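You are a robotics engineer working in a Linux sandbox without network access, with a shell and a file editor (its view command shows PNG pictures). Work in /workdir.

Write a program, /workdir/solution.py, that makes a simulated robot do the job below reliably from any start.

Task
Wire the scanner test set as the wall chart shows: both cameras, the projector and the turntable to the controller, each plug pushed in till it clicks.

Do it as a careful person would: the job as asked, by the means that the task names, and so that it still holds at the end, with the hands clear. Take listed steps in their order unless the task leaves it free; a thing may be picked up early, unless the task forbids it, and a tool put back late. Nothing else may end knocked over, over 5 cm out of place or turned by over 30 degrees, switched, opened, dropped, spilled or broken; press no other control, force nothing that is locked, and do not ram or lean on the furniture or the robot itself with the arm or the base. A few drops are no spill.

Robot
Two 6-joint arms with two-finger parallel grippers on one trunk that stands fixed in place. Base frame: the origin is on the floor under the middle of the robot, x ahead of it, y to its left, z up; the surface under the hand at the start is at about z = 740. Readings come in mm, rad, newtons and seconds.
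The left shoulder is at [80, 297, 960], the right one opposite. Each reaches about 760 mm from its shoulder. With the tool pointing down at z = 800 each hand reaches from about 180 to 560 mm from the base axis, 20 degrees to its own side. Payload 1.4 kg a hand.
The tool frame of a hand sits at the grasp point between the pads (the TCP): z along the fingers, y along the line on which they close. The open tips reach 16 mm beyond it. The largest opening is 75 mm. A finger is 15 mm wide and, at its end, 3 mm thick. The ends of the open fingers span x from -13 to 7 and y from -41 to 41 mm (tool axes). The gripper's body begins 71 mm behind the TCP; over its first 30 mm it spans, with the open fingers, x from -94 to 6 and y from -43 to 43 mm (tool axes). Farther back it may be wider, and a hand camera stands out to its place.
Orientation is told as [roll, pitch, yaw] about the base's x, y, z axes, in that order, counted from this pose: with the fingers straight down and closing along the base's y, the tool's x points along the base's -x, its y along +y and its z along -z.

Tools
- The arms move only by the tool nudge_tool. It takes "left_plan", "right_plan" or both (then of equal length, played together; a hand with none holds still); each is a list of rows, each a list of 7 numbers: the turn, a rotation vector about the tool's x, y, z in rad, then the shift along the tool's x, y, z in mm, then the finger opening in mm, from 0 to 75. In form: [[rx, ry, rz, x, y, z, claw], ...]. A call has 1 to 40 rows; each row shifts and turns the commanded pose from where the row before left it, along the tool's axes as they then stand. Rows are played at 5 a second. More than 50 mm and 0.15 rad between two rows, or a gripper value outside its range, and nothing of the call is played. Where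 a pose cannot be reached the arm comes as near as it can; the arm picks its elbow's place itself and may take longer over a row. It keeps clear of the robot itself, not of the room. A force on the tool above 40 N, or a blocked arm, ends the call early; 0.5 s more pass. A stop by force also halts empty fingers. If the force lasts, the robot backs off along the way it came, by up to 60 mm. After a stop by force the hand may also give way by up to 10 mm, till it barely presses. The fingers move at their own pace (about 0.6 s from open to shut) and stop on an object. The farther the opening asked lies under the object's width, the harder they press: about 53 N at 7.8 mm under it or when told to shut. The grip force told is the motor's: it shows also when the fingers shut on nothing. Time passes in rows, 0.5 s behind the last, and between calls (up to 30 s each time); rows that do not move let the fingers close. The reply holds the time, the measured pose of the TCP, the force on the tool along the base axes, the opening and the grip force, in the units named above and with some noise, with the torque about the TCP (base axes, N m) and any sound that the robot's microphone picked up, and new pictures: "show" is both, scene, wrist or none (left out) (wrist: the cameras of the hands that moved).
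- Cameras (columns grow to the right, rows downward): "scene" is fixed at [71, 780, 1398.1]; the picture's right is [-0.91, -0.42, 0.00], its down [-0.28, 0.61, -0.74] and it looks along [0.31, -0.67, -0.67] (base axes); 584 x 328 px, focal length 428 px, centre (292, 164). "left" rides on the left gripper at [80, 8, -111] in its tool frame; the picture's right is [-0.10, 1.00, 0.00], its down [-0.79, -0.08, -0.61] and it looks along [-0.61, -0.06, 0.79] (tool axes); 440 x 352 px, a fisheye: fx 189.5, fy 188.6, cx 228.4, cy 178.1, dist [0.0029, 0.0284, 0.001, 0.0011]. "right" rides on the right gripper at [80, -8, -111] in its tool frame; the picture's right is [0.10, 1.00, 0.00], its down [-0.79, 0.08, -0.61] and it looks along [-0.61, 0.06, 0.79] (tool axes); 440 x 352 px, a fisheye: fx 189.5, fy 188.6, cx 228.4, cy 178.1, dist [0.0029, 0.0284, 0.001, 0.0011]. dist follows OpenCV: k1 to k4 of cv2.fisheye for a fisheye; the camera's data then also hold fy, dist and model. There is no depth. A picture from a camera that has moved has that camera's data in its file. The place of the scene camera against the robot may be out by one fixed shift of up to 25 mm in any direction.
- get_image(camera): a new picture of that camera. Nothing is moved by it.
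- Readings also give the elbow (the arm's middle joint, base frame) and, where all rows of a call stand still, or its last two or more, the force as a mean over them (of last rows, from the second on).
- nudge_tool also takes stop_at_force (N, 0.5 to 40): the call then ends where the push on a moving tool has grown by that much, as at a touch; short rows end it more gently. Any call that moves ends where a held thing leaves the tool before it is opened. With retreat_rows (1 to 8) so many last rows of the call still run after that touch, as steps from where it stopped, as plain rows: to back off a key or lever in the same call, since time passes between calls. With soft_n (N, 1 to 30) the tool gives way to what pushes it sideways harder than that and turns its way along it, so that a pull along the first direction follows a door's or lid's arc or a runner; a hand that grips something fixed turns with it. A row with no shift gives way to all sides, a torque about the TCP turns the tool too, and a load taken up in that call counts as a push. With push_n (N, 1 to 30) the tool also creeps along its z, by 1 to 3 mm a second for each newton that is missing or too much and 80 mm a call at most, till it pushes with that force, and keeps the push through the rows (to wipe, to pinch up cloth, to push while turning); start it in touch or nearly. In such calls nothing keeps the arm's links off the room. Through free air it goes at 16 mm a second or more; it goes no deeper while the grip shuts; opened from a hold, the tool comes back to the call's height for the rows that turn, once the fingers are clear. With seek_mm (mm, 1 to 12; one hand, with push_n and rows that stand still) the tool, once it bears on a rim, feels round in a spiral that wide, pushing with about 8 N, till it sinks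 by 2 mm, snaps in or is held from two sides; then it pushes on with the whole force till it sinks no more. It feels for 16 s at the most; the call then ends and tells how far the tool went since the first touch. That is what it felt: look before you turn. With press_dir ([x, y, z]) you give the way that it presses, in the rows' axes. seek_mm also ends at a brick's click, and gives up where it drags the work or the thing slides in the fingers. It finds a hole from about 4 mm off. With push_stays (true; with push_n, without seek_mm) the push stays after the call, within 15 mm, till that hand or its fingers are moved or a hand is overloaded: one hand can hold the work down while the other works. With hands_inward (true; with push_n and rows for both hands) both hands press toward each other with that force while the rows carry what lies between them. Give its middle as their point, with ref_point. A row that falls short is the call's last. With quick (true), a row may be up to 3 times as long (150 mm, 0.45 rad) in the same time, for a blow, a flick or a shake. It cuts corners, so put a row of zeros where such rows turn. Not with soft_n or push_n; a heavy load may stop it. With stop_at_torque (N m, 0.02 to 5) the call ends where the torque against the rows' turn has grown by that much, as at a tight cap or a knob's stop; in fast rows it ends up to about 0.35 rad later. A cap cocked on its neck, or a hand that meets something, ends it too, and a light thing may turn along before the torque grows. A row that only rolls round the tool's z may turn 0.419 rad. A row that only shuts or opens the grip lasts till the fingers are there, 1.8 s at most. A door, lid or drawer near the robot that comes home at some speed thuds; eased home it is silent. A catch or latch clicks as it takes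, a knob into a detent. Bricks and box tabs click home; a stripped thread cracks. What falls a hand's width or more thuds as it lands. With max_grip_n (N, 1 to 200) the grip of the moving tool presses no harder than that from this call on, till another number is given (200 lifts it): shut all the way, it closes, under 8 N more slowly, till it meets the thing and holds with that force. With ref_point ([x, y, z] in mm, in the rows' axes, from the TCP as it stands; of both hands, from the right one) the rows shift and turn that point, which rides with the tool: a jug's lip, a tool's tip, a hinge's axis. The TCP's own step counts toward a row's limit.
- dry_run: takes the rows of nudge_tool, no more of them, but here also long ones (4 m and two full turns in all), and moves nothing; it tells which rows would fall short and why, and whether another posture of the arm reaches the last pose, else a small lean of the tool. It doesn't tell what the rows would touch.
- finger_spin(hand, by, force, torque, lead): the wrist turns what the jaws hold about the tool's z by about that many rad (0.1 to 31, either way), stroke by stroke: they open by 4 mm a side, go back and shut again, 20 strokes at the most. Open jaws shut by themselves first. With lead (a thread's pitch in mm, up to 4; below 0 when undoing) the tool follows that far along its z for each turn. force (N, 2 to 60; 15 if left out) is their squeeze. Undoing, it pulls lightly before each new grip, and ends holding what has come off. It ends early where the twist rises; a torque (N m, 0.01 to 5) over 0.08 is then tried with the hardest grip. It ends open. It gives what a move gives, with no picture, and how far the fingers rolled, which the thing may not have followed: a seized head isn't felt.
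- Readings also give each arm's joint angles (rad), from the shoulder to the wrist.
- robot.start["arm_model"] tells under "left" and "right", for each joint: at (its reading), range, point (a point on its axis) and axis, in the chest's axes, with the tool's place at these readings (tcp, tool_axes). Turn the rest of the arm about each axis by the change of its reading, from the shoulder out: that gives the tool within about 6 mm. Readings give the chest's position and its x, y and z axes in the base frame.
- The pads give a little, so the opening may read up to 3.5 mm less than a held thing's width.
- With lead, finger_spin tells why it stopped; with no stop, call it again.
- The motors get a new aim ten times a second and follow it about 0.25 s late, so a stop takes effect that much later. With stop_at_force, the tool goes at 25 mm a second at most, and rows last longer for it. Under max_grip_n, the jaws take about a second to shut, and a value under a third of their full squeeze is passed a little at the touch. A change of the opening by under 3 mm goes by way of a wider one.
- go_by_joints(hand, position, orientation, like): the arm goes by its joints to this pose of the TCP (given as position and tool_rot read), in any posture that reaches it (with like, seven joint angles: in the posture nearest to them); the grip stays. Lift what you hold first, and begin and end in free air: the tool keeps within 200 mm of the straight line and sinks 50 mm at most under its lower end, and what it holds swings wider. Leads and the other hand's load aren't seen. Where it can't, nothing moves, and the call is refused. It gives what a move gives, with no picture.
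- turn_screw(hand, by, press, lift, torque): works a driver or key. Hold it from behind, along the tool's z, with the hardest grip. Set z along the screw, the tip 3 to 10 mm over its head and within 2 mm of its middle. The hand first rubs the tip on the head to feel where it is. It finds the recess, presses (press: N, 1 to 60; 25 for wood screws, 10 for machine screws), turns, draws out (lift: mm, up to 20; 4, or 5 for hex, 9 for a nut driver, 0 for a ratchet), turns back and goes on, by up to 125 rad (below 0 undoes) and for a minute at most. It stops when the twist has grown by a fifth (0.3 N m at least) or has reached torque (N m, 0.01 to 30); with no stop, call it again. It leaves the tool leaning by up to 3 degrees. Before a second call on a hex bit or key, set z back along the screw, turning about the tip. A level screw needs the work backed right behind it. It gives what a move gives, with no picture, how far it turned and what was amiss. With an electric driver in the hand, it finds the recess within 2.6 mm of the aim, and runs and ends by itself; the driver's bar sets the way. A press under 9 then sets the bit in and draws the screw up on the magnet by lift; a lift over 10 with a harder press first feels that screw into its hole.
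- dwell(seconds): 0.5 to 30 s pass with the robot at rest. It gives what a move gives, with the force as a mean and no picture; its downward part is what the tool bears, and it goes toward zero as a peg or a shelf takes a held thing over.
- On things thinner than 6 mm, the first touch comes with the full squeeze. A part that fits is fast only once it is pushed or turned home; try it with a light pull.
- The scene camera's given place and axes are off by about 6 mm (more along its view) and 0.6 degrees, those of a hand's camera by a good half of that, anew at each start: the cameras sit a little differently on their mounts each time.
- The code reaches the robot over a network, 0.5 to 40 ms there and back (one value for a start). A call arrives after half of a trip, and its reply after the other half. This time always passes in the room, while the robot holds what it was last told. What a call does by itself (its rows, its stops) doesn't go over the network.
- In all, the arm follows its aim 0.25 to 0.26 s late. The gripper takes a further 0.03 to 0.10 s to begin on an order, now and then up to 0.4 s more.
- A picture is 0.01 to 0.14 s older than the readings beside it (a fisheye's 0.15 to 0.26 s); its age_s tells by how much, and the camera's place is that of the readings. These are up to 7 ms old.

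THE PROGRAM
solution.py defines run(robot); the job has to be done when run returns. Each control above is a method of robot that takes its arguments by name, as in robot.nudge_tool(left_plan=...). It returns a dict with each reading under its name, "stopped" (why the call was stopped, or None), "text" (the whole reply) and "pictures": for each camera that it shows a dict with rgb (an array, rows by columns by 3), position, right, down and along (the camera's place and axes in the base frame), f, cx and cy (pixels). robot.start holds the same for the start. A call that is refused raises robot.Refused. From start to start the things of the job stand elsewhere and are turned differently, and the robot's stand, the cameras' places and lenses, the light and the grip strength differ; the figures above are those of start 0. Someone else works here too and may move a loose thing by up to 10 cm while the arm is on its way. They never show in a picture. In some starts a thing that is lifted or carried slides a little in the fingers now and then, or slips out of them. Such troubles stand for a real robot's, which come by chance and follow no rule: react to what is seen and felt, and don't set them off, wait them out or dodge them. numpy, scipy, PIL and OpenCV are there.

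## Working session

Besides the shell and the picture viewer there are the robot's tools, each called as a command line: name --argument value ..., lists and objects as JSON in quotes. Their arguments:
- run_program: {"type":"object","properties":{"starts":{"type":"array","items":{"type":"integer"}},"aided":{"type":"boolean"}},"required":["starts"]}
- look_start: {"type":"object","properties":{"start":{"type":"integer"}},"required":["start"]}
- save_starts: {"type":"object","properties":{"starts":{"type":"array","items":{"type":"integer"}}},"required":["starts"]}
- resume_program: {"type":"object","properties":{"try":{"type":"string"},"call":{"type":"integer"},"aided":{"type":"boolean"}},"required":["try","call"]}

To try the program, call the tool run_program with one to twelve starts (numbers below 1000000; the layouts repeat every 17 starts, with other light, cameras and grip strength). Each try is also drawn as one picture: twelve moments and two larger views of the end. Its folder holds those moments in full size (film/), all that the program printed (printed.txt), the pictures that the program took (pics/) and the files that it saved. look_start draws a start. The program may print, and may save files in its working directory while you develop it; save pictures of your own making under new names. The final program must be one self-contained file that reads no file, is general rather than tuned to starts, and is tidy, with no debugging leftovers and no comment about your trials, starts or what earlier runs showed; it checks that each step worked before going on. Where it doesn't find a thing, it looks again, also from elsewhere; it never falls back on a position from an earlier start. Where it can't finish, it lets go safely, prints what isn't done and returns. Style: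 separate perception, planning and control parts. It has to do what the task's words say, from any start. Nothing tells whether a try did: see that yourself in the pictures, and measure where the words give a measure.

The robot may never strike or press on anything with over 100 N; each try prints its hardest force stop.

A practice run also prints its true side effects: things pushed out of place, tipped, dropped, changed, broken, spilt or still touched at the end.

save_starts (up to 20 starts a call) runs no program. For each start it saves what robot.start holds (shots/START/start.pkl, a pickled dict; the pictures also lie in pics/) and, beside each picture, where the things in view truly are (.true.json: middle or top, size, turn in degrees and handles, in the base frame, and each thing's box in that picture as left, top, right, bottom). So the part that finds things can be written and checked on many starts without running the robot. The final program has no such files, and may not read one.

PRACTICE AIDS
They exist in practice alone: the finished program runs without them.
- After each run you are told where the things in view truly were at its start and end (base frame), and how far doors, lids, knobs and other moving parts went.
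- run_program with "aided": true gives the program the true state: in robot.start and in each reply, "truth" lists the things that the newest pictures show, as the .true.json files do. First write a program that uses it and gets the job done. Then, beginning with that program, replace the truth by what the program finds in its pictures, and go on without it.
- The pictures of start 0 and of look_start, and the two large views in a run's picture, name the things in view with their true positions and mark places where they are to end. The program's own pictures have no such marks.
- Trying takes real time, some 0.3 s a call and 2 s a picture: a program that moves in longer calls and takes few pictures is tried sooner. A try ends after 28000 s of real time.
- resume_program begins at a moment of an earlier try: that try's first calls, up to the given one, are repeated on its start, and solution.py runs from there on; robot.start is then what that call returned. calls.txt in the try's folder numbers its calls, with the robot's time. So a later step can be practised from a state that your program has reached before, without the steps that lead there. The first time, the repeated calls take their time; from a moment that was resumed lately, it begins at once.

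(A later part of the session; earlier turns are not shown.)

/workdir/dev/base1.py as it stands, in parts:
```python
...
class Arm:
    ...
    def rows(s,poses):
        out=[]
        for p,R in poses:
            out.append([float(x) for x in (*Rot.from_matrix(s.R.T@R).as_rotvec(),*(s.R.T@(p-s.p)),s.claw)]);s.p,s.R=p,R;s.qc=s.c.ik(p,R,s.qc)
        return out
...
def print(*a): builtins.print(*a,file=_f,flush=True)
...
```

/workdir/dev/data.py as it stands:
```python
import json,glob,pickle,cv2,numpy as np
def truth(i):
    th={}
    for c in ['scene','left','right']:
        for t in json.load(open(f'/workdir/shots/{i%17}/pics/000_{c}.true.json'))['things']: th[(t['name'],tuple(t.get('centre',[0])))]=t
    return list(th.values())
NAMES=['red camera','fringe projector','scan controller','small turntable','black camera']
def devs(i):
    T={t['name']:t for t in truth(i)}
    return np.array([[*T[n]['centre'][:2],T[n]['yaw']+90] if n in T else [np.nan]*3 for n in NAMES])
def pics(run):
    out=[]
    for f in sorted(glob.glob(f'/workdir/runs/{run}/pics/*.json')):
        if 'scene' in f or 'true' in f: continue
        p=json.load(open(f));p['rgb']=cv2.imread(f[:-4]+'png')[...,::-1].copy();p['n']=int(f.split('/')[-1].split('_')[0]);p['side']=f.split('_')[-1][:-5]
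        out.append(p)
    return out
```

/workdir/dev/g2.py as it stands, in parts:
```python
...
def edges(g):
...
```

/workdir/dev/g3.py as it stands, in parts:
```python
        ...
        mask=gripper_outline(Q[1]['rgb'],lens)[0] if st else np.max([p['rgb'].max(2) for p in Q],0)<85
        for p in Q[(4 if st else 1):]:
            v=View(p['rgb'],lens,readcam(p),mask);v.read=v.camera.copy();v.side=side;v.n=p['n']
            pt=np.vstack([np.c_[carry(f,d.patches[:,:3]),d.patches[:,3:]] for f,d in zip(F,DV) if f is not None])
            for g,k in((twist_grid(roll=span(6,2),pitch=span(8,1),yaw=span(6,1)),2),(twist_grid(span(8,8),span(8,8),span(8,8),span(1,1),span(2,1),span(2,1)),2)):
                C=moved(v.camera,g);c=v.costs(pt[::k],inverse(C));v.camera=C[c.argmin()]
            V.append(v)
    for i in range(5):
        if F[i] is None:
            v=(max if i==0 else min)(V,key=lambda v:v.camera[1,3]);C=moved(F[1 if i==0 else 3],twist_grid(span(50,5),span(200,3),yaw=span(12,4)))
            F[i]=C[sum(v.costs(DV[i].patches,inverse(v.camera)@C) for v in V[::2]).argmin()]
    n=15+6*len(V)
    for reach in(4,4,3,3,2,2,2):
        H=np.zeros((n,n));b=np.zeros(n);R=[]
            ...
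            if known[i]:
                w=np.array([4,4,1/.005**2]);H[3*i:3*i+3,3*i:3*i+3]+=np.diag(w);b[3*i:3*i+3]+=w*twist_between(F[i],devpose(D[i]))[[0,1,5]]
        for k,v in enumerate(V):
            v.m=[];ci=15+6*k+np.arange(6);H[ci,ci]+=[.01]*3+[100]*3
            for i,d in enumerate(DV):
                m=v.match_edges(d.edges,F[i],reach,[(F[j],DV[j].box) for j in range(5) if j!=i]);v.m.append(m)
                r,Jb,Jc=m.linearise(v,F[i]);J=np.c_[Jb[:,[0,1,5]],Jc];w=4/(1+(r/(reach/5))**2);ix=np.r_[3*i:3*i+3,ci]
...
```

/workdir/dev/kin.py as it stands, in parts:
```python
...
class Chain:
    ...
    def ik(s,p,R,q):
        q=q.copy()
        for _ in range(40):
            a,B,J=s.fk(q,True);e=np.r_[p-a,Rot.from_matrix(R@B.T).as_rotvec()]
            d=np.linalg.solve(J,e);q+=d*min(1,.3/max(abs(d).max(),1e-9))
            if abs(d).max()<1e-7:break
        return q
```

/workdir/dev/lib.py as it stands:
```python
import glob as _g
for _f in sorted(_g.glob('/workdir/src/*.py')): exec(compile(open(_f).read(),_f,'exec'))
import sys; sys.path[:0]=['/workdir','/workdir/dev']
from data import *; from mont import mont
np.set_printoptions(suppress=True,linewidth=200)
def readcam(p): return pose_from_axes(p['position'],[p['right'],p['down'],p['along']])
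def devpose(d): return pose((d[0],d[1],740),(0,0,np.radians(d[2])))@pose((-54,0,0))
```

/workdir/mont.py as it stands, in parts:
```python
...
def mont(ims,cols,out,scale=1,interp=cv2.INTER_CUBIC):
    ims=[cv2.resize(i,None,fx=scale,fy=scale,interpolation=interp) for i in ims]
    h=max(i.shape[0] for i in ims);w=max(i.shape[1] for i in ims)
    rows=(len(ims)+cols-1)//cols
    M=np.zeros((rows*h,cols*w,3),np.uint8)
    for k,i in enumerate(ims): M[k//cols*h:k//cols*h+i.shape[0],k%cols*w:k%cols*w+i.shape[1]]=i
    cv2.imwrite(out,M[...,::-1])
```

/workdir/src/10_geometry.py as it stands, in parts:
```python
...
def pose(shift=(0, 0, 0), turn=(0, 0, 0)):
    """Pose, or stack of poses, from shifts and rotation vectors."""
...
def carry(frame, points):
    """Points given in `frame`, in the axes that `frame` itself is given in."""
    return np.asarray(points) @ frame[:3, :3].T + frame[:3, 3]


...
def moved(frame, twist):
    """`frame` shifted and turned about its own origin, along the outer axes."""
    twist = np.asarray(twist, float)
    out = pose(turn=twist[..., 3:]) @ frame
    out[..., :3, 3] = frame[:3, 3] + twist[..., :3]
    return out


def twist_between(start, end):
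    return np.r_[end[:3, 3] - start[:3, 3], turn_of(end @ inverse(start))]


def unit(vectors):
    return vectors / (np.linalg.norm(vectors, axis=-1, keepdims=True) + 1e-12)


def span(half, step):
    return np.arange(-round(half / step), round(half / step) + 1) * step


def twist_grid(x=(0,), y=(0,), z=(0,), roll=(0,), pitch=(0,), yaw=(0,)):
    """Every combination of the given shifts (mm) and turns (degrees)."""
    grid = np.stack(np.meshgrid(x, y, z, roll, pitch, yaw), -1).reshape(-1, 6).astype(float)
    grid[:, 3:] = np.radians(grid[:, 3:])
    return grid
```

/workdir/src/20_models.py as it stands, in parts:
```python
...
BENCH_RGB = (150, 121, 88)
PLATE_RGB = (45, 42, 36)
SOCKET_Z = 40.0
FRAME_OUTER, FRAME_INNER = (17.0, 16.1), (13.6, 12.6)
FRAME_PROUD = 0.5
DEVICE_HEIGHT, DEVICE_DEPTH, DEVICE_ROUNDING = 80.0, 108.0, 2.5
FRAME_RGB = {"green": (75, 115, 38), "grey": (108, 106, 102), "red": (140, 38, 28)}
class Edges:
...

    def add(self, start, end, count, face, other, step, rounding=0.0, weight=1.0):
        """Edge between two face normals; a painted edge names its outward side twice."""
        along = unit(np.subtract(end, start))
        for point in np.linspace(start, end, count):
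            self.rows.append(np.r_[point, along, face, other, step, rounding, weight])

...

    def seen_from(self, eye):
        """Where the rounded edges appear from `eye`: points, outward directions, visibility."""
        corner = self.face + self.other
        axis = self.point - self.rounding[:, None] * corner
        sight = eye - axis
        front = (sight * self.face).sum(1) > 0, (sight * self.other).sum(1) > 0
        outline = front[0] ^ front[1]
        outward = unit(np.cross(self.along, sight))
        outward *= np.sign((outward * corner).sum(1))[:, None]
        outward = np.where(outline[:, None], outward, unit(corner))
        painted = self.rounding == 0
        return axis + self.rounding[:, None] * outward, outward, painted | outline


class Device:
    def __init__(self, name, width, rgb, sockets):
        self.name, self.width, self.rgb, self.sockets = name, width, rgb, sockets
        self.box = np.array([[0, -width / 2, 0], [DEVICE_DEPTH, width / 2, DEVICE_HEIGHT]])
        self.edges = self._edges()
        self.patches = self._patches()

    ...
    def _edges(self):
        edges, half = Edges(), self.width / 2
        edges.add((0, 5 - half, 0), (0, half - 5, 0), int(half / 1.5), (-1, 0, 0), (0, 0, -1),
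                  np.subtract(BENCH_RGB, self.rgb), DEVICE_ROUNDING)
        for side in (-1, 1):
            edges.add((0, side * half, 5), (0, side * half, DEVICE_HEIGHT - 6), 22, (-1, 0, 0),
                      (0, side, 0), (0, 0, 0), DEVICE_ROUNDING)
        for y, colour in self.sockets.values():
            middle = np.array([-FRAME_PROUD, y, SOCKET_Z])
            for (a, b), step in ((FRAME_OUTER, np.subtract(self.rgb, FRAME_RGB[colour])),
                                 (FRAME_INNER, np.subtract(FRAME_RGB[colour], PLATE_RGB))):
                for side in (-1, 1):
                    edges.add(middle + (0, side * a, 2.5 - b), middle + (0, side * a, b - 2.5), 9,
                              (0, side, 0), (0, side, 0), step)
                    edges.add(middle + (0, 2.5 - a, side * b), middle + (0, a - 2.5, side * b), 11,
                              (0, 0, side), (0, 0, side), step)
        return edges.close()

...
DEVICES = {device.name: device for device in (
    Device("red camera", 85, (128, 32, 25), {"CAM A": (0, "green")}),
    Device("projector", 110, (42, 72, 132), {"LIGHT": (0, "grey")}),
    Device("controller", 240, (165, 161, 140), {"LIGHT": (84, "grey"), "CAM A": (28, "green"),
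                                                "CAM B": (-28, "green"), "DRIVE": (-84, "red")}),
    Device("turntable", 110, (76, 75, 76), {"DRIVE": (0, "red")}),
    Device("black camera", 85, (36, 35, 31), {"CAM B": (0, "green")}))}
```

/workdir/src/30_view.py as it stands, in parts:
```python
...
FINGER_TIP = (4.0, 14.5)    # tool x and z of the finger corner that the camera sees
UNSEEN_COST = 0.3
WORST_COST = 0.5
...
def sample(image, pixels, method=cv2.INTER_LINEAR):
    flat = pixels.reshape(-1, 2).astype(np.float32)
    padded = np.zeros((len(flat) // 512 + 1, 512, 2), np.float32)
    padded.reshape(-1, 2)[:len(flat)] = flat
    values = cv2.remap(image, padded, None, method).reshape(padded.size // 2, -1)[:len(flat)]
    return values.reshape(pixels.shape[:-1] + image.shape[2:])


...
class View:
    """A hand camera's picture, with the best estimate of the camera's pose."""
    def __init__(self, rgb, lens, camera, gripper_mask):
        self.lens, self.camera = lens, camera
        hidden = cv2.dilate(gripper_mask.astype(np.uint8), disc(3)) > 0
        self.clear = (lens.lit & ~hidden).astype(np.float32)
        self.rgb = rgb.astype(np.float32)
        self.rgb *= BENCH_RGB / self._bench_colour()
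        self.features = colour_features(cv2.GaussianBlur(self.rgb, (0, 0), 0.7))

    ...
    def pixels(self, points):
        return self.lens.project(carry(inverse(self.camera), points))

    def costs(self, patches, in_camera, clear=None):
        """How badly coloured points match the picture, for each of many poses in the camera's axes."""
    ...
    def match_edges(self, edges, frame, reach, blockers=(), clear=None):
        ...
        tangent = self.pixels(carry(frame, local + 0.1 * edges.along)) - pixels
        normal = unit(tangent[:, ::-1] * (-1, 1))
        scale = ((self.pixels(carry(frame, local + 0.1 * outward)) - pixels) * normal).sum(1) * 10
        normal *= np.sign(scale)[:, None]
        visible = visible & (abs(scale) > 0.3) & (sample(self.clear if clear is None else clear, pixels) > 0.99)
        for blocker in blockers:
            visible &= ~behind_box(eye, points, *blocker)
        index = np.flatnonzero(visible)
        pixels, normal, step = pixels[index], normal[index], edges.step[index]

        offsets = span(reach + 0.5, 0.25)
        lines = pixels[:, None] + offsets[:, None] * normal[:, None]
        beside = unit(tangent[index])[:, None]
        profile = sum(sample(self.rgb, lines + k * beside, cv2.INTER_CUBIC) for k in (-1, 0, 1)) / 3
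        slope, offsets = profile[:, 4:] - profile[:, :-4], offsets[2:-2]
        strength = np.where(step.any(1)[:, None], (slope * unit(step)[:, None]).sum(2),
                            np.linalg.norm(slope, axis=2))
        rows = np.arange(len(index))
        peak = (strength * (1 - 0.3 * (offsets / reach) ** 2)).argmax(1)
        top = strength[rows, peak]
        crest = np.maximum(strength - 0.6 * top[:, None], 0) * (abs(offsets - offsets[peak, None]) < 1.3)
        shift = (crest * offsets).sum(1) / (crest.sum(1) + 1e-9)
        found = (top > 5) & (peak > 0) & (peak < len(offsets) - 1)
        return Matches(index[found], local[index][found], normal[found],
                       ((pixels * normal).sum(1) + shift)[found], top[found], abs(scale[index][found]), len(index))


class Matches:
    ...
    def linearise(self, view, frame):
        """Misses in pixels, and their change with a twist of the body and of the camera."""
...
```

```bash
cd /workdir/dev; sed -i 's/x=np.linalg.solve(H,b)/x=np.linalg.solve(H+np.eye(n)*1e-3,b)/; s/F\[i\]=C\[v.costs(DV\[i\].patches,inverse(v.camera)@C).argmin()\]/F[i]=C[sum(v.costs(DV[i].patches,inverse(v.camera)@C) for v in V[::2]).argmin()]/' g3.py; time python3 g3.py
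cat > g4.py <<'E'
from lib import *
DV=list(DEVICES.values());ALL=pickle.load(open('g3.pkl','rb'))
names=['zs','pitch','wo','ho','wi','hi','proud','proud_i','r_side','r_bot','dw','zb']
def basis(d):
    e=d.edges;B=np.zeros((len(names),len(e.point),3));fr=e.rounding==0
    ys=np.array([s[0] for s in d.sockets.values()]);y0=ys[abs(e.point[:,1,None]-ys).argmin(1)]
    rel=((e.point-np.c_[0*y0,y0,0*y0+SOCKET_Z])*e.face).sum(1);out=fr&(rel>15);inn=fr&~out;ver=abs(e.along[:,2])>.5
    B[0,fr,2]=1;B[1,fr,1]=y0[fr]/56
    for k,m in zip((2,3,4,5),(out&ver,out&~ver,inn&ver,inn&~ver)): B[k,m]=e.face[m]
    B[6,out,0]=-1;B[7,inn,0]=-1;B[10,~fr&ver]=e.other[~fr&ver];B[11,~fr&~ver,2]=1
    return B,~fr&ver,~fr&~ver,out,inn
BS=[basis(d) for d in DV]
for free in (0,1):
 for run,st,V,F,D in ALL:
    G=len(names);n=15+6*len(V)+G+6;rows=[];rr=[];tag=[]
    for k,v in enumerate(V):
        for i,d in enumerate(DV):
            m=v.m[i];r,Jb,Jc=m.linearise(v,F[i]);J=np.zeros((len(r),n));J[:,3*i:3*i+3]=Jb[:,[0,1,5]];J[:,15+6*k:21+6*k]=Jc
            B,sd,bt,out,inn=BS[i];B=B.copy();e=d.edges;o=e.seen_from(carry(inverse(F[i]),v.camera[:3,3]))[1]-e.face-e.other;B[8,sd]=o[sd];B[9,bt]=o[bt]
            J[:,-G-6:-6]=np.einsum('gnj,nj->ng',B[:,m.index]@F[i][:3,:3].T,Jb[:,:3])
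            px=v.pixels(carry(F[i],m.local));c=n-6+3*(v.side=='right');J[:,c]=((px-v.lens.centre)*m.normal).sum(1)/100;J[:,c+1:c+3]=m.normal
            rows.append(J);rr.append(r);tag.append(i*10+(sd*0+bt*1+out*2+inn*3)[m.index])
    J=np.vstack(rows);r=np.concatenate(rr);tag=np.concatenate(tag);x=np.zeros(n)
    pw=np.full(n,1e-3);pm=np.zeros(n);pw[-G-6:-6]=1;pw[-8:-6]=1e4;pw[-6:]=.1 if free else 1e6
    for i in range(5):
        if not np.isnan(D[i,0]): pw[3*i:3*i+3]=[9,9,1/.005**2];pm[3*i:3*i+3]=twist_between(F[i],devpose(D[i]))[[0,1,5]]
    for it in range(8):
        e=r-J@x;w=4/(1+(e/.5)**2);x=np.linalg.solve(J.T@(J*w[:,None])+np.diag(pw),J.T@(w*r)+pw*pm)
    print(run,np.median(abs(e)).round(3),dict(zip(names,x[-G-6:-8].round(2).tolist())),x[-6:].round(2),(x-pm)[1:15:3].round(1))
    if free: print('    ',' '.join(f'{t}:{np.median(e[tag==t]):.2f}/{np.median(abs(e[tag==t])):.2f}' for t in np.unique(tag)))
E
python3 g4.py
```

```text
002_start0 23 0.282 [array([ 0.2, -2.5,  0.1]), array([-0.5, -2.7, -0.3]), array([ 0.9, -1.8, -0.1]), array([-0.8,  1.3, -0. ]), array([0.2, 5.7, 0.3])]
003_start1 22 0.333 [array([ 0.2, -0.9,  0.7]), array([ 0.6,  0.1, -0.3]), array([-0.9,  0.4,  0.3]), array([0.1, 0.3, 0.4])]
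003_start7 22 0.373 [array([ 0. , -0.2, -0.2]), array([ 0.4, -0.2,  0.4]), array([-0.6, -0.3, -0. ]), array([0.1, 0.6, 0.5])]
004_start11 30 0.301 [array([-0.4, -1. ,  0.1]), array([-0.4, -0.3,  0.3]), array([ 1.6,  0.2, -0.3]), array([-0.8,  1.1, -0.3])]
002_start0 0.246 {'zs': -2.0, 'pitch': 0.42, 'wo': 0.03, 'ho': 0.08, 'wi': 0.26, 'hi': 0.06, 'proud': 0.51, 'proud_i': 0.35, 'r_side': -1.02, 'r_bot': -2.5} [-0. -0. -0. -0.  0. -0.] [-0.8 -1.1 -1.   0.3  2.6]
003_start1 0.285 {'zs': -1.88, 'pitch': 0.22, 'wo': -0.01, 'ho': 0.07, 'wi': 0.02, 'hi': 0.07, 'proud': -0.79, 'proud_i': -0.98, 'r_side': 2.27, 'r_bot': -0.9} [-0. -0. -0. -0.  0.  0.] [-3.9 -0.8 -0.   0.2  0.7]
003_start7 0.308 {'zs': -1.89, 'pitch': 0.14, 'wo': -0.0, 'ho': 0.03, 'wi': -0.08, 'hi': -0.12, 'proud': 0.03, 'proud_i': -0.08, 'r_side': 0.76, 'r_bot': -1.73} [-0.  0. -0. -0.  0. -0.] [-10.9  -0.8  -0.2  -0.1   1.1]
004_start11 0.269 {'zs': -2.02, 'pitch': 0.25, 'wo': -0.12, 'ho': -0.03, 'wi': 0.12, 'hi': 0.01, 'proud': -0.61, 'proud_i': -0.69, 'r_side': 1.75, 'r_bot': -0.85} [-0. -0.  0.  0.  0. -0.] [-1.2  0.1  0.3  0.8  0.2]
002_start0 0.242 {'zs': -2.61, 'pitch': 0.27, 'wo': 0.02, 'ho': 0.08, 'wi': 0.26, 'hi': 0.07, 'proud': -0.72, 'proud_i': -0.87, 'r_side': 0.99, 'r_bot': -2.07} [-0.68  0.56 -0.38 -2.08 11.15  0.24] [-0.5 -1.1 -1.   0.5  2.1]
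     0:-0.05/0.13 1:0.09/0.15 2:0.16/0.20 3:-0.07/0.13 10:-0.10/0.16 11:0.25/0.26 12:0.04/0.15 13:-0.07/0.13 20:0.16/0.19 21:-0.28/0.29 22:-0.08/0.23 23:0.21/0.37 30:-0.11/0.19 31:0.22/0.29 32:0.21/0.34 33:-0.24/0.34 40:-0.32/0.62 41:0.23/0.28 42:0.06/0.29 43:-0.17/0.30
003_start1 0.283 {'zs': -1.84, 'pitch': 0.22, 'wo': -0.0, 'ho': 0.07, 'wi': 0.01, 'hi': 0.07, 'proud': -0.64, 'proud_i': -0.83, 'r_side': 2.07, 'r_bot': -1.01} [ 0.14 -1.17 -0.61  0.23  6.64  0.89] [-3.4 -0.9 -0.   0.2  0.7]
     0:-0.01/0.28 1:-0.11/0.53 2:-0.89/0.89 3:-0.20/0.83 10:-0.10/0.25 11:0.20/0.21 12:0.07/0.20 13:-0.04/0.16 20:0.31/0.38 21:-0.24/0.26 22:-0.21/0.28 23:0.45/0.54 30:-0.06/0.20 31:0.26/0.27 32:0.29/0.33 33:-0.41/0.43 40:-0.16/0.23 41:0.10/0.12 42:0.24/0.25 43:-0.28/0.29
003_start7 0.307 {'zs': -1.81, 'pitch': 0.06, 'wo': 0.0, 'ho': 0.04, 'wi': -0.08, 'hi': -0.1, 'proud': -0.29, 'proud_i': -0.45, 'r_side': 1.18, 'r_bot': -1.15} [-0.72  1.13 -1.8   0.04  4.31 -0.44] [-9.8 -0.6 -0.2 -0.1  0.9]
     0:0.07/0.62 1:-0.06/0.09 2:0.08/0.15 3:0.18/0.51 10:-0.13/0.29 11:0.11/0.14 12:0.25/0.26 13:-0.26/0.27 20:0.24/0.32 21:-0.14/0.23 22:-0.28/0.39 23:0.42/0.51 30:-0.14/0.23 31:0.27/0.30 32:0.33/0.35 33:-0.49/0.52 40:-0.12/0.25 41:0.05/0.12 42:0.33/0.37 43:-0.29/0.32
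004_start11 0.26 {'zs': -2.24, 'pitch': 0.2, 'wo': -0.12, 'ho': -0.01, 'wi': 0.12, 'hi': 0.02, 'proud': -0.43, 'proud_i': -0.5, 'r_side': 1.37, 'r_bot': -1.69} [ 0.04 -4.98 -0.09  0.81  4.06 -0.32] [-1.1 -0.   0.3  0.9  0.4]
     0:-0.08/0.10 1:0.15/0.17 2:0.23/0.24 3:-0.17/0.18 10:-0.11/0.21 11:0.17/0.18 12:0.16/0.21 13:-0.20/0.23 20:0.41/0.42 21:-0.20/0.23 22:-0.14/0.23 23:0.45/0.52 30:-0.02/0.18 31:0.15/0.19 32:0.38/0.40 33:-0.48/0.48 40:-0.05/0.49 41:0.05/0.78 42:0.10/0.89 43:0.24/0.80
real	0m19.810s
user	0m18.723s
sys	0m1.446s
```

```bash
cd /workdir; sed -i 's/^SOCKET_Z = 40.0/SOCKET_Z = 38.0/; s/^FRAME_PROUD = 0.5/FRAME_PROUD = 0.2/; s/(17.0, 16.1), (13.6, 12.6)/(17.0, 16.0), (13.7, 12.7)/' src/20_models.py
python3 - <<'E'
s=open('/workdir/src/30_view.py').read()
s=s.replace("""        self.features = colour""","""        self.light = (self.rgb / 100) ** GAMMA * (100 / GAMMA)
        self.features = colour""").replace("sample(self.rgb, lines","sample(self.light, lines").replace("UNSEEN_COST = 0.3","GAMMA = 2.2\nUNSEEN_COST = 0.3").replace("(top > 5)","(top > 3)")
open('/workdir/src/30_view.py','w').write(s)
E
cd dev; python3 g3.py; sed -i 's/for free in (0,1)/for free in (0,)/; s/if free: print/print/' g4.py; python3 g4.py
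```

```text
002_start0 23 0.315 [array([ 0.3, -2.4, -0.7]), array([-0.4, -1.9, -0.7]), array([ 0.9, -1.1, -0.3]), array([-1.2,  1.1,  0.2]), array([0.4, 4.3, 2.3])]
003_start1 22 0.339 [array([-0.1, -2.1,  0.1]), array([ 1.6, -0.4,  0. ]), array([-0.9,  0.7,  1. ]), array([-0.7,  1.8,  1. ])]
003_start7 22 0.402 [array([-0.3, -1.7, -0.8]), array([ 1. , -0.4, -0. ]), array([-0.7,  0.3,  0.5]), array([-0. ,  1.8,  0.7])]
004_start11 30 0.319 [array([-0.7, -1.8, -0.3]), array([-0.5, -0.6, -0.4]), array([ 2.1,  0.2, -0.5]), array([-1. ,  2.2,  0.5])]
002_start0 0.285 {'zs': -0.76, 'pitch': 0.3, 'wo': 0.14, 'ho': 0.18, 'wi': 0.46, 'hi': 0.18, 'proud': 1.32, 'proud_i': 0.69, 'r_side': -1.24, 'r_bot': -4.62} [-0.  0. -0. -0.  0. -0.] [-0.7 -1.  -0.7  0.3  2.1]
     0:-0.01/0.14 1:0.10/0.22 2:-0.01/0.17 3:-0.13/0.16 10:-0.16/0.21 11:0.26/0.27 12:-0.22/0.28 13:-0.12/0.15 20:0.22/0.26 21:-0.30/0.31 22:0.06/0.22 23:0.83/0.87 30:-0.16/0.22 31:0.27/0.30 32:0.22/0.42 33:-0.24/0.31 40:-0.69/0.87 41:0.36/0.43 42:-0.12/0.25 43:-0.16/0.18
003_start1 0.316 {'zs': -0.08, 'pitch': 0.19, 'wo': 0.19, 'ho': 0.28, 'wi': 0.29, 'hi': 0.17, 'proud': 0.05, 'proud_i': -0.76, 'r_side': 1.81, 'r_bot': -1.75} [-0. -0.  0. -0.  0. -0.] [ 4.7 -1.  -0.1  0.3  0.8]
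     0:0.05/0.75 1:0.04/0.54 2:1.08/1.08 3:-0.05/0.97 10:-0.08/0.20 11:0.26/0.27 12:-0.10/0.25 13:-0.11/0.21 20:0.24/0.29 21:-0.36/0.38 22:-0.00/0.22 23:0.95/0.99 30:-0.13/0.25 31:0.38/0.39 32:0.25/0.31 33:-0.26/0.27 40:-0.07/0.16 41:0.27/0.28 42:-0.09/0.24 43:-0.26/0.27
003_start7 0.352 {'zs': 1.35, 'pitch': 0.1, 'wo': 0.21, 'ho': 0.35, 'wi': 0.26, 'hi': 0.29, 'proud': 1.46, 'proud_i': 0.41, 'r_side': -0.09, 'r_bot': -0.13} [-0. -0. -0. -0.  0. -0.] [ 2.8 -0.7 -0.2 -0.1  1. ]
     0:0.26/0.68 1:0.08/0.72 2:-0.19/0.31 3:0.21/0.69 10:-0.21/0.28 11:0.31/0.34 12:-0.11/0.25 13:-0.22/0.24 20:0.21/0.25 21:-0.28/0.34 22:-0.04/0.27 23:0.92/0.97 30:-0.21/0.30 31:0.34/0.36 32:0.43/0.47 33:-0.31/0.40 40:-0.03/0.13 41:0.23/0.30 42:0.00/0.25 43:-0.44/0.46
004_start11 0.302 {'zs': -0.83, 'pitch': 0.22, 'wo': 0.24, 'ho': 0.23, 'wi': 0.54, 'hi': 0.24, 'proud': 0.28, 'proud_i': -0.7, 'r_side': 1.03, 'r_bot': -3.48} [-0. -0.  0.  0.  0. -0.] [-0.7 -0.1  0.1  0.7 -0.3]
     0:-0.01/0.08 1:0.31/0.31 2:0.00/0.24 3:-0.26/0.27 10:-0.13/0.18 11:0.37/0.37 12:-0.11/0.29 13:-0.21/0.22 20:0.21/0.24 21:-0.30/0.31 22:-0.02/0.19 23:1.04/1.06 30:-0.08/0.16 31:0.16/0.21 32:0.38/0.44 33:-0.34/0.34 40:0.01/0.57 41:0.06/0.71 42:-0.05/0.70 43:-0.04/0.59
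```

```bash
cd /workdir; python3 - <<'E'
s=open('/workdir/src/30_view.py').read()
s=s.replace("""        self.light = (self.rgb / 100) ** GAMMA * (100 / GAMMA)
""","").replace("GAMMA = 2.2\n","").replace("(top > 3)","(top > 4)")
a=s.index("        pixels, normal, step = pixels[index]");b=s.index("        rows = np.arange(len(index))")
s=s[:a]+'''        pixels, normal, scale = pixels[index], normal[index], abs(scale[index])
        steps, beside = edges.steps[index], unit(tangent[index])[:, None, None]

        offsets = span(reach + 0.5, 0.25)
        flanks = (edges.band[index] * scale)[:, None] * (-0.5, 0.5)
        lines = pixels[:, None, None] + (flanks[..., None] + offsets)[..., None] * normal[:, None, None]
        profile = sum(sample(self.rgb, lines + k * beside, cv2.INTER_CUBIC) for k in (-1, 0, 1)) / 3
        slope, offsets = profile[:, :, 4:] - profile[:, :, :-4], offsets[2:-2]
        strength = np.where(steps.any((1, 2))[:, None], np.einsum("nfsc,nfc->ns", slope, steps),
                            np.linalg.norm(slope[:, 0], axis=2))
'''+s[b:]
s=s.replace("abs(scale[index][found])","scale[found]")
open('/workdir/src/30_view.py','w').write(s)
s=open('/workdir/src/20_models.py').read()
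a=s.index("    def add(self");b=s.index("    def seen_from")
s=s[:a]+'''    def _add(self, start, end, count, *details):
        along = unit(np.subtract(end, start))
        self.rows += [np.hstack([point, along, *details]) for point in np.linspace(start, end, count)]

    def add_edge(self, start, end, count, face, other, rounding, step=(0, 0, 0), weight=1.0):
        """A rounded edge between the faces with these two normals."""
        self._add(start, end, count, face, other, unit(np.r_[step, 0, 0, 0]), rounding, 0, weight)

    def add_band(self, start, end, count, outward, width, colours, weight=1.0):
        """A painted stripe; `colours` are those inside it, on it and outside it."""
        steps = unit(np.diff(colours, axis=0).ravel())
        self._add(start, end, count, outward, outward, steps, 0, width, weight)

    def close(self):
        rows = np.array(self.rows)
        self.point, self.along, self.face, self.other = np.split(rows[:, :12], 4, axis=1)
        self.steps = rows[:, 12:18].reshape(-1, 2, 3)
        self.rounding, self.band, self.weight = rows[:, 18:].T
        return self

'''+s[b:]
a=s.index("        edges.add((0, 5 - half");b=s.index("        return edges.close()")
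s=s[:a]+'''        edges.add_edge((0, 5 - half, self.foot), (0, half - 5, self.foot), int(half / 1.5), (-1, 0, 0),
                       (0, 0, -1), FOOT_ROUNDING, np.subtract(BENCH_RGB, self.rgb), weight=0.6)
        for side in (-1, 1):
            edges.add_edge((0, side * half, 5), (0, side * half, DEVICE_HEIGHT - 6), 22, (-1, 0, 0),
                           (0, side, 0), DEVICE_ROUNDING, weight=0.6)
        a, b = FRAME_HALF
        for y, colour in self.sockets.values():
            middle, colours = np.array([0, y, SOCKET_Z]), (PLATE_RGB, FRAME_RGB[colour], self.rgb)
            for side in (-1, 1):
                edges.add_band(middle + (0, side * a, 3 - b), middle + (0, side * a, b - 3), 9,
                               (0, side, 0), FRAME_BAND, colours, weight=2)
                edges.add_band(middle + (0, 3 - a, side * b), middle + (0, a - 3, side * b), 11,
                               (0, 0, side), FRAME_BAND, colours, weight=2)
'''+s[b:]
s=s.replace("FRAME_OUTER, FRAME_INNER = (17.0, 16.0), (13.7, 12.7)\nFRAME_PROUD = 0.2","FRAME_HALF, FRAME_BAND = (15.4, 14.4), 3.0").replace("DEVICE_ROUNDING = 80.0, 108.0, 2.5","DEVICE_ROUNDING, FOOT_ROUNDING = 80.0, 108.0, 2.5, 1.0")
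s=s.replace("rgb, sockets):\n        self.name, self.width, self.rgb, self.sockets = name, width, rgb, sockets","rgb, sockets, foot=0.0):\n        self.name, self.width, self.rgb, self.sockets, self.foot = name, width, rgb, sockets, foot")
open('/workdir/src/20_models.py','w').write(s)
s=open('dev/g3.py').read()
s=s.replace("v.m=[];ci","v.m=[];ci").replace("w=4/(1+","w=4*d.edges.weight[m.index]*known[i]/(1+")
open('dev/g3.py','w').write(s)
E
cd dev; cat > g4.py <<'E'
from lib import *
DV=list(DEVICES.values());ALL=pickle.load(open('g3.pkl','rb'))
names=['pitch','a','b','r_bot']+[f'{k}{i}' for k in('rs','dw','zb') for i in range(5)]
def basis(i,d,o):
    e=d.edges;B=np.zeros((len(names),len(e.point),3));fr=e.rounding==0
    ys=np.array([s[0] for s in d.sockets.values()]);y0=ys[abs(e.point[:,1,None]-ys).argmin(1)];ver=abs(e.along[:,2])>.5
    sd,bt=~fr&ver,~fr&~ver
    B[0,fr,1]=y0[fr]/56;B[1,fr&ver]=e.face[fr&ver];B[2,fr&~ver]=e.face[fr&~ver];B[3,bt]=o[bt];B[4+i,sd]=o[sd];B[9+i,sd]=e.other[sd];B[14+i,bt,2]=1
    return B,bt*1+fr*2
for run,st,V,F,D in ALL:
    G=len(names);n=15+6*len(V)+G;rows=[];rr=[];tag=[];W=[]
    for k,v in enumerate(V):
        for i,d in enumerate(DV):
            if np.isnan(D[i,0]): continue
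            m=v.m[i];r,Jb,Jc=m.linearise(v,F[i]);J=np.zeros((len(r),n));J[:,3*i:3*i+3]=Jb[:,[0,1,5]];J[:,15+6*k:21+6*k]=Jc
            e=d.edges;B,t=basis(i,d,e.seen_from(carry(inverse(F[i]),v.camera[:3,3]))[1]-e.face-e.other)
            J[:,-G:]=np.einsum('gnj,nj->ng',B[:,m.index]@F[i][:3,:3].T,Jb[:,:3])
            rows.append(J);rr.append(r);tag.append(i*10+t[m.index]);W.append(e.weight[m.index])
    J=np.vstack(rows);r=np.concatenate(rr);tag=np.concatenate(tag);x=np.zeros(n);W=np.concatenate(W)
    pw=np.full(n,1e-3);pm=np.zeros(n);pw[-G:]=1
    for i in range(5):
        if not np.isnan(D[i,0]): pw[3*i:3*i+3]=[90,90,1/.005**2];pm[3*i:3*i+3]=twist_between(F[i],devpose(D[i]))[[0,1,5]]
    for it in range(8):
        e=r-J@x;w=4*W/(1+(e/.4)**2);x=np.linalg.solve(J.T@(J*w[:,None])+np.diag(pw),J.T@(w*r)+pw*pm)
    g=x[-G:].round(2);print(run,np.median(abs(e)).round(3),g[:4],'rs',g[4:9],'dw',g[9:14],'zb',g[14:],(x-pm)[1:15:3].round(1))
    print('    ',' '.join(f'{t}:{np.median(e[tag==t]):.2f}/{np.median(abs(e[tag==t])):.2f}' for t in np.unique(tag)))
E
python3 g3.py; python3 g4.py
```

```text
002_start0 23 0.25 [array([ 0.2, -1.4, -0.5]), array([-0.2, -2.1, -0.5]), array([ 0.3, -1.8, -0.2]), array([-0.7,  0.6,  0.3]), array([0.4, 4.6, 0.8])]
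003_start1 22 0.242 [array([ 0.3, -0.7, -0.1]), array([ 0.2, -0.1, -0. ]), array([-0.3,  0.3,  0.6]), array([-0.2,  0.5,  0.5])]
003_start7 22 0.259 [array([ 0.5, -0. , -0.3]), array([0. , 0. , 0.1]), array([-0.4, -0.4,  0.2]), array([-0.1,  0.4,  1.1])]
004_start11 30 0.213 [array([-0.3, -0.2, -0.5]), array([-0.3, -0. , -0.1]), array([ 1. , -0. , -0.4]), array([-0.4,  0.2,  0.4])]
002_start0 0.142 [ 0.19 -0.03  0.03  1.03] rs [0.93 0.57 1.59 0.07 2.4 ] dw [-0.32 -0.1   0.52 -0.38 -0.08] zb [-0.96 -1.16  0.4  -1.55 -1.11] [ 0.1 -0.1 -0.1 -0.1  0.1]
     0:0.00/0.11 1:-0.04/0.16 2:-0.06/0.09 10:-0.01/0.16 11:0.01/0.15 12:-0.08/0.10 20:0.02/0.14 21:0.00/0.17 22:0.05/0.12 30:0.01/0.20 31:-0.00/0.18 32:-0.04/0.12 40:-0.09/1.43 41:0.01/0.14 42:-0.02/0.14
003_start1 0.126 [ 0.19 -0.1  -0.06  1.09] rs [0.   0.49 0.91 0.2  1.48] dw [ 0.   -0.35  0.37 -0.   -0.61] zb [ 0.   -1.06  0.46 -1.56 -0.95] [ 0.  -0.   0.1 -0.  -0. ]
     10:0.02/0.18 11:-0.03/0.13 12:-0.05/0.10 20:0.01/0.19 21:-0.01/0.15 22:0.02/0.13 30:0.03/0.16 31:0.00/0.12 32:-0.08/0.10 40:0.00/0.15 41:0.01/0.10 42:0.06/0.08
003_start7 0.16 [ 0.07 -0.18 -0.09 -1.15] rs [ 0.   -0.16 -0.81  0.76  2.85] dw [ 0.   -0.4  -0.41  0.04 -0.41] zb [ 0.   -0.02  1.14 -0.57  0.19] [ 0.   0.   0.  -0.3  0.2]
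     10:0.05/0.26 11:0.00/0.12 12:-0.13/0.15 20:0.02/0.18 21:0.01/0.18 22:0.01/0.17 30:-0.02/0.27 31:-0.02/0.13 32:-0.08/0.13 40:-0.06/0.18 41:0.00/0.12 42:0.10/0.16
004_start11 0.118 [-0.02 -0.15 -0.1  -0.02] rs [ 1.59 -0.17 -0.45 -0.06  0.  ] dw [-0.01 -0.32 -0.34  0.11  0.  ] zb [-0.78 -0.68  0.96 -1.06  0.  ] [-0.  -0.   0.1 -0.1  0. ]
     0:-0.01/0.09 1:0.00/0.10 2:0.04/0.07 10:0.02/0.17 11:0.00/0.11 12:-0.07/0.11 20:0.02/0.14 21:-0.00/0.14 22:0.01/0.11 30:0.02/0.17 31:-0.01/0.15 32:-0.06/0.10
```

```bash
cd /workdir; python3 - <<'E'
s=open('/workdir/src/20_models.py').read()
s=s.replace("(15.4, 14.4)","(15.3, 14.35)").replace("108.0, 2.5, 1.0","108.0, 3.0, 1.0")
s=s.replace('{"CAM A": (0, "green")})','{"CAM A": (0, "green")}, -0.6)').replace('{"LIGHT": (0, "grey")})','{"LIGHT": (0, "grey")}, -0.65)').replace('(-84, "red")})','(-84, "red")}, 0.85)').replace('{"DRIVE": (0, "red")})','{"DRIVE": (0, "red")}, -1.1)').replace('{"CAM B": (0, "green")})','{"CAM B": (0, "green")}, -0.5)')
open('/workdir/src/20_models.py','w').write(s)
E
cd dev; sed -i 's/np.array(\[4,4,1/np.array([40,40,1/' g3.py; python3 g3.py; cat > g5.py <<'E'
from lib import *; from kin import Chain as Ch
from scipy.optimize import least_squares
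ALL=pickle.load(open('g3.pkl','rb'))
for run,st,V,F,D in ALL:
    S=pickle.load(open(f'/workdir/shots/{st}/start.pkl','rb'))
    for side in('left','right'):
        c=Ch(S['arm_model'][side])
        def fk(q): p,R=c.fk(q);T=pose(p);T[:3,:3]=R;return T
        M=inverse(fk(c.at))@readcam(S['pictures'][side]);W=[v for v in V if v.side==side];Q=[];Ls=[]
        for v in W:
            T=v.read@inverse(M);Q.append(c.ik(T[:3,3],T[:3,:3],c.at));H=np.eye(6)*1e-3
            for i,d in enumerate(DEVICES.values()):
                if np.isnan(D[i,0]): continue
                r,_,J=v.m[i].linearise(v,F[i]);H+=J.T@(J*(2/(1+(r/.4)**2))[:,None])
            Ls.append(np.linalg.cholesky(inverse(inverse(H)+np.diag([.3**2]*3+[.002**2]*3))).T)
        def errs(x): return [twist_between(pose(x[12:15])@fk(q+x[:6])@M@pose(x[6:9],x[9:12]),v.camera) for q,v in zip(Q,W)]
        sig=np.array([.04]*6+[4]*3+[.006]*3+[.5]*3)
        o=least_squares(lambda x:np.r_[np.concatenate([L@e for L,e in zip(Ls,errs(x))]),x/sig],np.zeros(15),x_scale=sig,loss='soft_l1',f_scale=2)
        E=np.array(errs(o.x));E[:,:3]+=np.cross(E[:,3:],[170,0,-56]);E[:,3:]*=57.3
        print(run,side,np.degrees(o.x[:6]).round(1),(M[:3,:3]@o.x[6:9]).round(1),np.degrees(o.x[9:12]).round(1),'chi',o.fun.std().round(2),'med',np.median(abs(E),0).round(2))
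        if st==11: print(np.c_[[v.n for v in W],E].round(2)[-8:].T)
E
python3 g5.py
```

```text
002_start0 23 0.17 [array([ 0.2,  0.1, -0.2]), array([-0.2, -0.5, -0.2]), array([-0. , -0.1, -0.3]), array([-0.1,  0.1,  0.3]), array([0.1, 0.4, 0.6])]
003_start1 22 0.138 [array([ 0.2, -0.3,  0.4]), array([-0.2,  0. ,  0. ]), array([-0. ,  0.2,  0.3]), array([0.1, 0.1, 0.5])]
003_start7 22 0.19 [array([0.4, 0.1, 0.1]), array([-0.5, -0. ,  0.2]), array([-0.2, -0.3, -0. ]), array([0.3, 0.2, 0.9])]
004_start11 30 0.132 [array([-0. ,  0. , -0.2]), array([-0.2,  0. ,  0.2]), array([ 0.4,  0.1, -0.4]), array([-0.2, -0.2, -0.2])]
002_start0 left [-0.6  0.2  0.2 -0.9 -2.   1.6] [ 2.8  3.  -5.5] [-1.  -0.1 -0.2] chi 3.14 med [0.57 0.61 0.67 0.09 0.23 0.11]
002_start0 right [ 0.9  1.5 -1.5  2.6  2.3  1.4] [-2.6 -2.3  0.5] [-1.2 -0.1  0. ] chi 4.89 med [3.41 0.69 0.78 0.45 0.81 0.65]
003_start1 left [-1.1  1.2 -0.   5.9 -1.6 -0.1] [-4.6 -1.7  2.5] [-0.5  0.1  0.1] chi 9.76 med [2.13 1.79 1.97 0.15 0.47 0.21]
003_start1 right [ 0.8  1.1 -0.7  0.7  2.4 -2.1] [ 0.4  5.6 -0.6] [-0.1  0.1 -0.1] chi 7.14 med [2.62 1.21 1.2  0.3  0.28 0.31]
003_start7 left [ 1.4  0.1  2.2 -5.   1.3  1.2] [-6.9  2.7 -2.8] [-0.2  0.1 -0. ] chi 15.23 med [2.44 1.2  1.86 0.21 0.93 0.78]
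003_start7 right [ 0.1  0.9 -0.6  4.5  1.7 -1.2] [-1.9  3.5  1.9] [-0.7  0.3  0.1] chi 7.64 med [1.61 1.57 2.06 0.51 0.76 0.23]
004_start11 left [-0.4  0.4  0.1 -0.4 -0.3  1.1] [-1.4  0.7 -2.6] [-0.7  0.2  0.1] chi 1.84 med [0.46 0.86 0.63 0.17 0.32 0.14]
[[15.   16.   20.   29.   40.   56.   66.   77.  ]
 [ 0.41 -1.34  1.49 -0.84 -0.46  0.08 -0.6  -0.05]
 [ 0.91 -0.07  2.88 -2.92 -0.83  3.08 -3.17 -0.98]
 [-0.15 -1.87  1.02 -0.63 -0.66  0.94 -1.33 -0.52]
 [ 0.09  0.28  0.23 -0.13  0.06  0.56 -0.45 -0.17]
 [ 0.07 -0.37 -0.33  0.32 -0.09 -0.34 -0.18 -0.59]
 [-0.05 -0.02  0.08 -0.28 -0.14  0.33 -0.29 -0.11]]
004_start11 right [ 0.7 -0.4  1.5 -4.   1.7  3.4] [  3.8   1.  -14.4] [0.5 0.4 0.4] chi 14.57 med [1.68 1.2  1.85 0.07 0.38 0.2 ]
[[ 15.    16.    20.    29.    40.    56.    66.    77.  ]
 [ 31.53  -0.85  -5.61  -4.18  -1.97   3.06  -1.68  -0.44]
 [ 35.97  -1.2    0.76  -1.19  -2.66  -2.94   2.58   0.89]
 [-64.14   4.59 -38.04   1.85   2.23   1.92  -1.44   0.05]
 [  2.64  -0.14  -0.19  -0.02  -0.09  -0.01   0.07   0.03]
 [  8.51   0.09  11.22  -1.34  -1.16  -0.17   0.42   0.02]
 [ 11.47  -0.5    4.41  -0.49  -0.33  -0.37   0.05  -0.02]]
```

```bash
cd /workdir/dev; python3 - <<'E'
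s=open('g3.py').read()
a=s.index("        for p in Q[(4");b=s.index("    for i in range(5):\n        if F[i] is None")
s=s[:a]+'''        W=[]
        for p in Q[(4 if st else 1):]:
            v=View(p['rgb'],lens,readcam(p),mask);v.read=v.camera.copy();v.side=side;v.n=p['n'];W.append(v)
        pt=np.vstack([np.c_[carry(f,d.patches[:,:3]),d.patches[:,3:]] for f,d in zip(F,DV) if f is not None])
        fine=twist_grid(span(6,6),span(6,6),span(6,6),span(1,1),span(1,1),span(1,1))
        for g in (twist_grid(roll=span(10,2),pitch=span(8,2),yaw=span(6,2)),fine,fine):
            C=pose(g[:,:3],g[:,3:]);B=C[sum(v.costs(pt[::2],inverse(v.camera@C)) for v in W).argmin()]
            for v in W: v.camera=v.camera@B
        for v in W:
            for _ in range(2): C=moved(v.camera,fine*.7);v.camera=C[v.costs(pt[::2],inverse(C)).argmin()]
        V+=W
'''+s[b:]
open('g3.py','w').write(s)
s=open('g5.py').read()
s=s.replace("        def errs(x)","""        SG=np.zeros((len(W),6))
        if st in(0,11):
            lg=[l for l in pickle.load(open(f'/workdir/runs/{run}/log.pkl','rb')) if l['side']==side and side in l['reply']['pictures']][-len(W):]
            SG=np.array([np.clip((c.ik(l['p'],l['R'],q)-q)/np.array([4,10,10,10,8,8])*1000,-1,1) for l,q in zip(lg,Q)])
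        def errs(x)""").replace("fk(q+x[:6])","fk(q+x[:6]+sg*x[15:21])").replace("for q,v in zip(Q,W)]","for q,v,sg in zip(Q,W,SG)]").replace("[.5]*3)","[.5]*3+[.01]*6)").replace("zeros(15)","zeros(21)").replace("'chi'","(x:=o.x[15:]*1000).round(1),'chi'").replace("if st==11","if 0")
open('g5.py','w').write(s)
E
python3 g3.py >/dev/null; python3 g5.py
```

```text
002_start0 left [-0.9  0.6  0.1 -1.  -2.3  1.3] [ 2.1  1.2 -6.4] [-0.9  0.  -0. ] [-2.6 -0.9 -0.1 -2.5 -1.5 -2.1] chi 0.82 med [0.19 0.18 0.61 0.01 0.19 0.04]
002_start0 right [ 1.3  1.6 -1.3  2.4  1.9  1.8] [-4.4 -4.6  1.2] [-1.9 -0.5 -0.2] [-1.   1.7  2.4 -2.  -4.1 -1.6] chi 3.04 med [2.17 0.77 0.66 0.22 0.64 0.41]
003_start1 left [ 1.2 -1.   3.7 -3.2  2.9 -1.8] [-3.4  7.8 -0.1] [ 5.4 -0.7 -0.5] [0. 0. 0. 0. 0. 0.] chi 9.2 med [15.35  3.7   6.01  0.32  1.03  0.72]
003_start1 right [ 0.6  1.  -0.   0.1  2.1 -2.3] [-2.2  6.5 -1.7] [ 0.   0.1 -0. ] [0. 0. 0. 0. 0. 0.] chi 2.35 med [0.54 0.87 1.09 0.15 0.35 0.2 ]
003_start7 left [ 0.3  0.3  0.4 -3.4  0.3  0.4] [-1.   0.6 -0.8] [-0.4  0.3  0.2] [0. 0. 0. 0. 0. 0.] chi 1.97 med [1.22 1.1  0.41 0.13 0.33 0.17]
003_start7 right [-0.4  1.3 -0.6  3.7  1.1 -1.7] [-2.7  2.4 -0.3] [-0.4  0.2  0.1] [0. 0. 0. 0. 0. 0.] chi 4.17 med [1.06 1.44 0.75 0.24 0.42 0.34]
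004_start11 left [-0.3  0.6  0.2 -0.6 -0.2  1.1] [-1.9  1.1 -3.4] [-0.8  0.1  0.1] [-4.3 -1.4 -0.4 -1.2 -4.7 -3.5] chi 1.0 med [0.39 0.32 0.25 0.12 0.28 0.08]
004_start11 right [ 0.8 -0.   1.5 -4.2  0.8  3.6] [  1.8  -0.2 -15.3] [-0.1 -0.2 -0.1] [-3.  -1.3 -0.  -1.7 -2.5 -3.2] chi 5.72 med [0.67 1.5  0.84 0.13 0.3  0.19]
```

```bash
cd /workdir/dev; python3 - <<'E'
s=open('g3.py').read()
s=s.replace("C=pose(g[:,:3],g[:,3:]);","C=pose((0,0,137))@pose(g[:,:3],g[:,3:])@pose((0,0,-137));").replace("twist_grid(roll=span(10,2),pitch=span(8,2),yaw=span(6,2))","twist_grid(span(10,5),span(10,5),roll=span(6,3),pitch=span(6,3),yaw=span(6,3))").replace("if j!=i]","if j!=i and known[j]]").replace("(4,4,3,3,2,2,2)","(5,5,4,4,3,3,2,2,2)")
open('g3.py','w').write(s)
s=open('g5.py').read()
s=s.replace("@M@pose(x[6:9],x[9:12])","@pose(x[6:9],x[9:12])@pose(SH)@M").replace("[.04]*6+[4]*3+[.006]*3","[.015]*6+[6]*3+[.05]*3").replace("(M[:3,:3]@x","(x").replace("(M[:3,:3]@o.x[6:9])","o.x[6:9]")
s=s.replace("        SG=np.zeros","        SH=np.array([4,0,14.5])-{(1,'l'):(6.7,0,17.5),(1,'r'):(.8,-4.1,12.6),(7,'l'):(9.5,1,8.3),(7,'r'):(2.4,1.4,16.6),(11,'l'):(7.3,-1.9,16.2),(11,'r'):(1.8,-1.3,19.7)}.get((st,side[0]),(4,0,14.5))\n        SG=np.zeros")
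open('g5.py','w').write(s)
E
python3 g3.py >/dev/null; python3 g5.py
```

```text
002_start0 left [-0.8  0.5  0.1 -0.9 -2.2  0.1] [ 0.2  0.4 -7.6] [ 0.1 -1.  -1.3] [-2.6 -0.9 -0.1 -2.5 -1.6 -2.1] chi 0.82 med [0.2  0.17 0.59 0.02 0.18 0.06]
002_start0 right [0.6 0.8 0.7 0.4 0.9 0. ] [-13.   -1.8  -2. ] [ 0.7 -1.3  0.8] [-0.8  5.8  2.3 -2.3  0.2 -1.7] chi 1.95 med [0.18 0.45 0.46 0.07 0.11 0.08]
003_start1 left [ 0.4  0.6 -0.7  0.2  1.2 -0.4] [22.1 20.   4.1] [1.2 4.6 3. ] [0. 0. 0. 0. 0. 0.] chi 7.07 med [8.21 3.08 6.07 0.5  3.78 0.83]
003_start1 right [ 0.6  0.9 -0.   0.2  2.  -0.2] [-5.2  1.2 -3.3] [-0.   0.  -2.3] [0. 0. 0. 0. 0. 0.] chi 2.36 med [0.54 0.92 0.94 0.16 0.39 0.2 ]
003_start7 left [-0.   0.4  0.4 -3.4  0.1  0. ] [ 3.3  1.2 -7.5] [-0.4 -0.6 -0.2] [0. 0. 0. 0. 0. 0.] chi 1.7 med [0.82 1.01 0.52 0.13 0.24 0.15]
003_start7 right [-0.7  1.7 -1.2  4.   1.1 -0.1] [-5.5  3.9  1.3] [-0.5 -0.5 -1.9] [0. 0. 0. 0. 0. 0.] chi 3.4 med [1.43 1.75 0.25 0.29 0.42 0.34]
004_start11 left [-0.2  0.5  0.2 -0.6 -0.2  0.1] [-0.2 -1.  -2.5] [-0.1 -0.8 -1.1] [-4.3 -1.4 -0.4 -1.2 -4.7 -3.4] chi 0.98 med [0.4  0.3  0.31 0.11 0.23 0.1 ]
004_start11 right [ 0.3  0.3  0.4 -3.6  0.9  0.3] [ 2.2  1.1 -9.4] [ 0.  -0.   2.9] [-4.  -1.1 -0.7 -2.8 -5.  -4.9] chi 1.73 med [1.22 0.61 0.59 0.15 0.27 0.14]
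```

```bash
cd /workdir/dev; cat > p1.py <<'E'
from lib import *
ALL=pickle.load(open('g3.pkl','rb'));out=[]
for kind in('green','grey','red'):
    C=[]
    for run,st,V,F,D in (ALL[0],ALL[3]):
        for t in truth(st):
            if 'plug' in t['name'] and kind in t['name']:
                T=pose(t['centre'],(0,0,np.radians(t['yaw']+90)))
                for v in V:
                    e=carry(inverse(T),v.camera[:3,3]);px=v.pixels(carry(T,[[-30,0,0],[30,0,0]]))
                    if sample(v.clear,px).min()>.9: C.append((np.linalg.norm(px[0]-px[1]),e,v,T))
    C.sort(key=lambda c:-c[0])
    for _,e,v,T in C[:3]:
        x,y=np.meshgrid(np.arange(-40,40,1/7),np.arange(22,-22,-1/7));up=unit(np.cross([1,0,0],e));up*=np.sign(up[2])
        o=sample(v.rgb,v.pixels(carry(T,x[...,None]*[1,0,0]+y[...,None]*up)),cv2.INTER_CUBIC).clip(0,255).astype(np.uint8);o[14::35,::35]=255;o[:8,::70]=0;out.append(o);print(kind,e.round())
mont(out,3,'../v/a.png')
E
python3 p1.py
```

```text
green [-67.  -0.  99.]
green [-70. -55.  92.]
green [-69. -61.  95.]
grey [-81.  36.  88.]
grey [-60. 121.  93.]
grey [-95.  19. 113.]
red [-78.   5. 100.]
red [-83.  67.  92.]
red [-86.   8.  99.]
```

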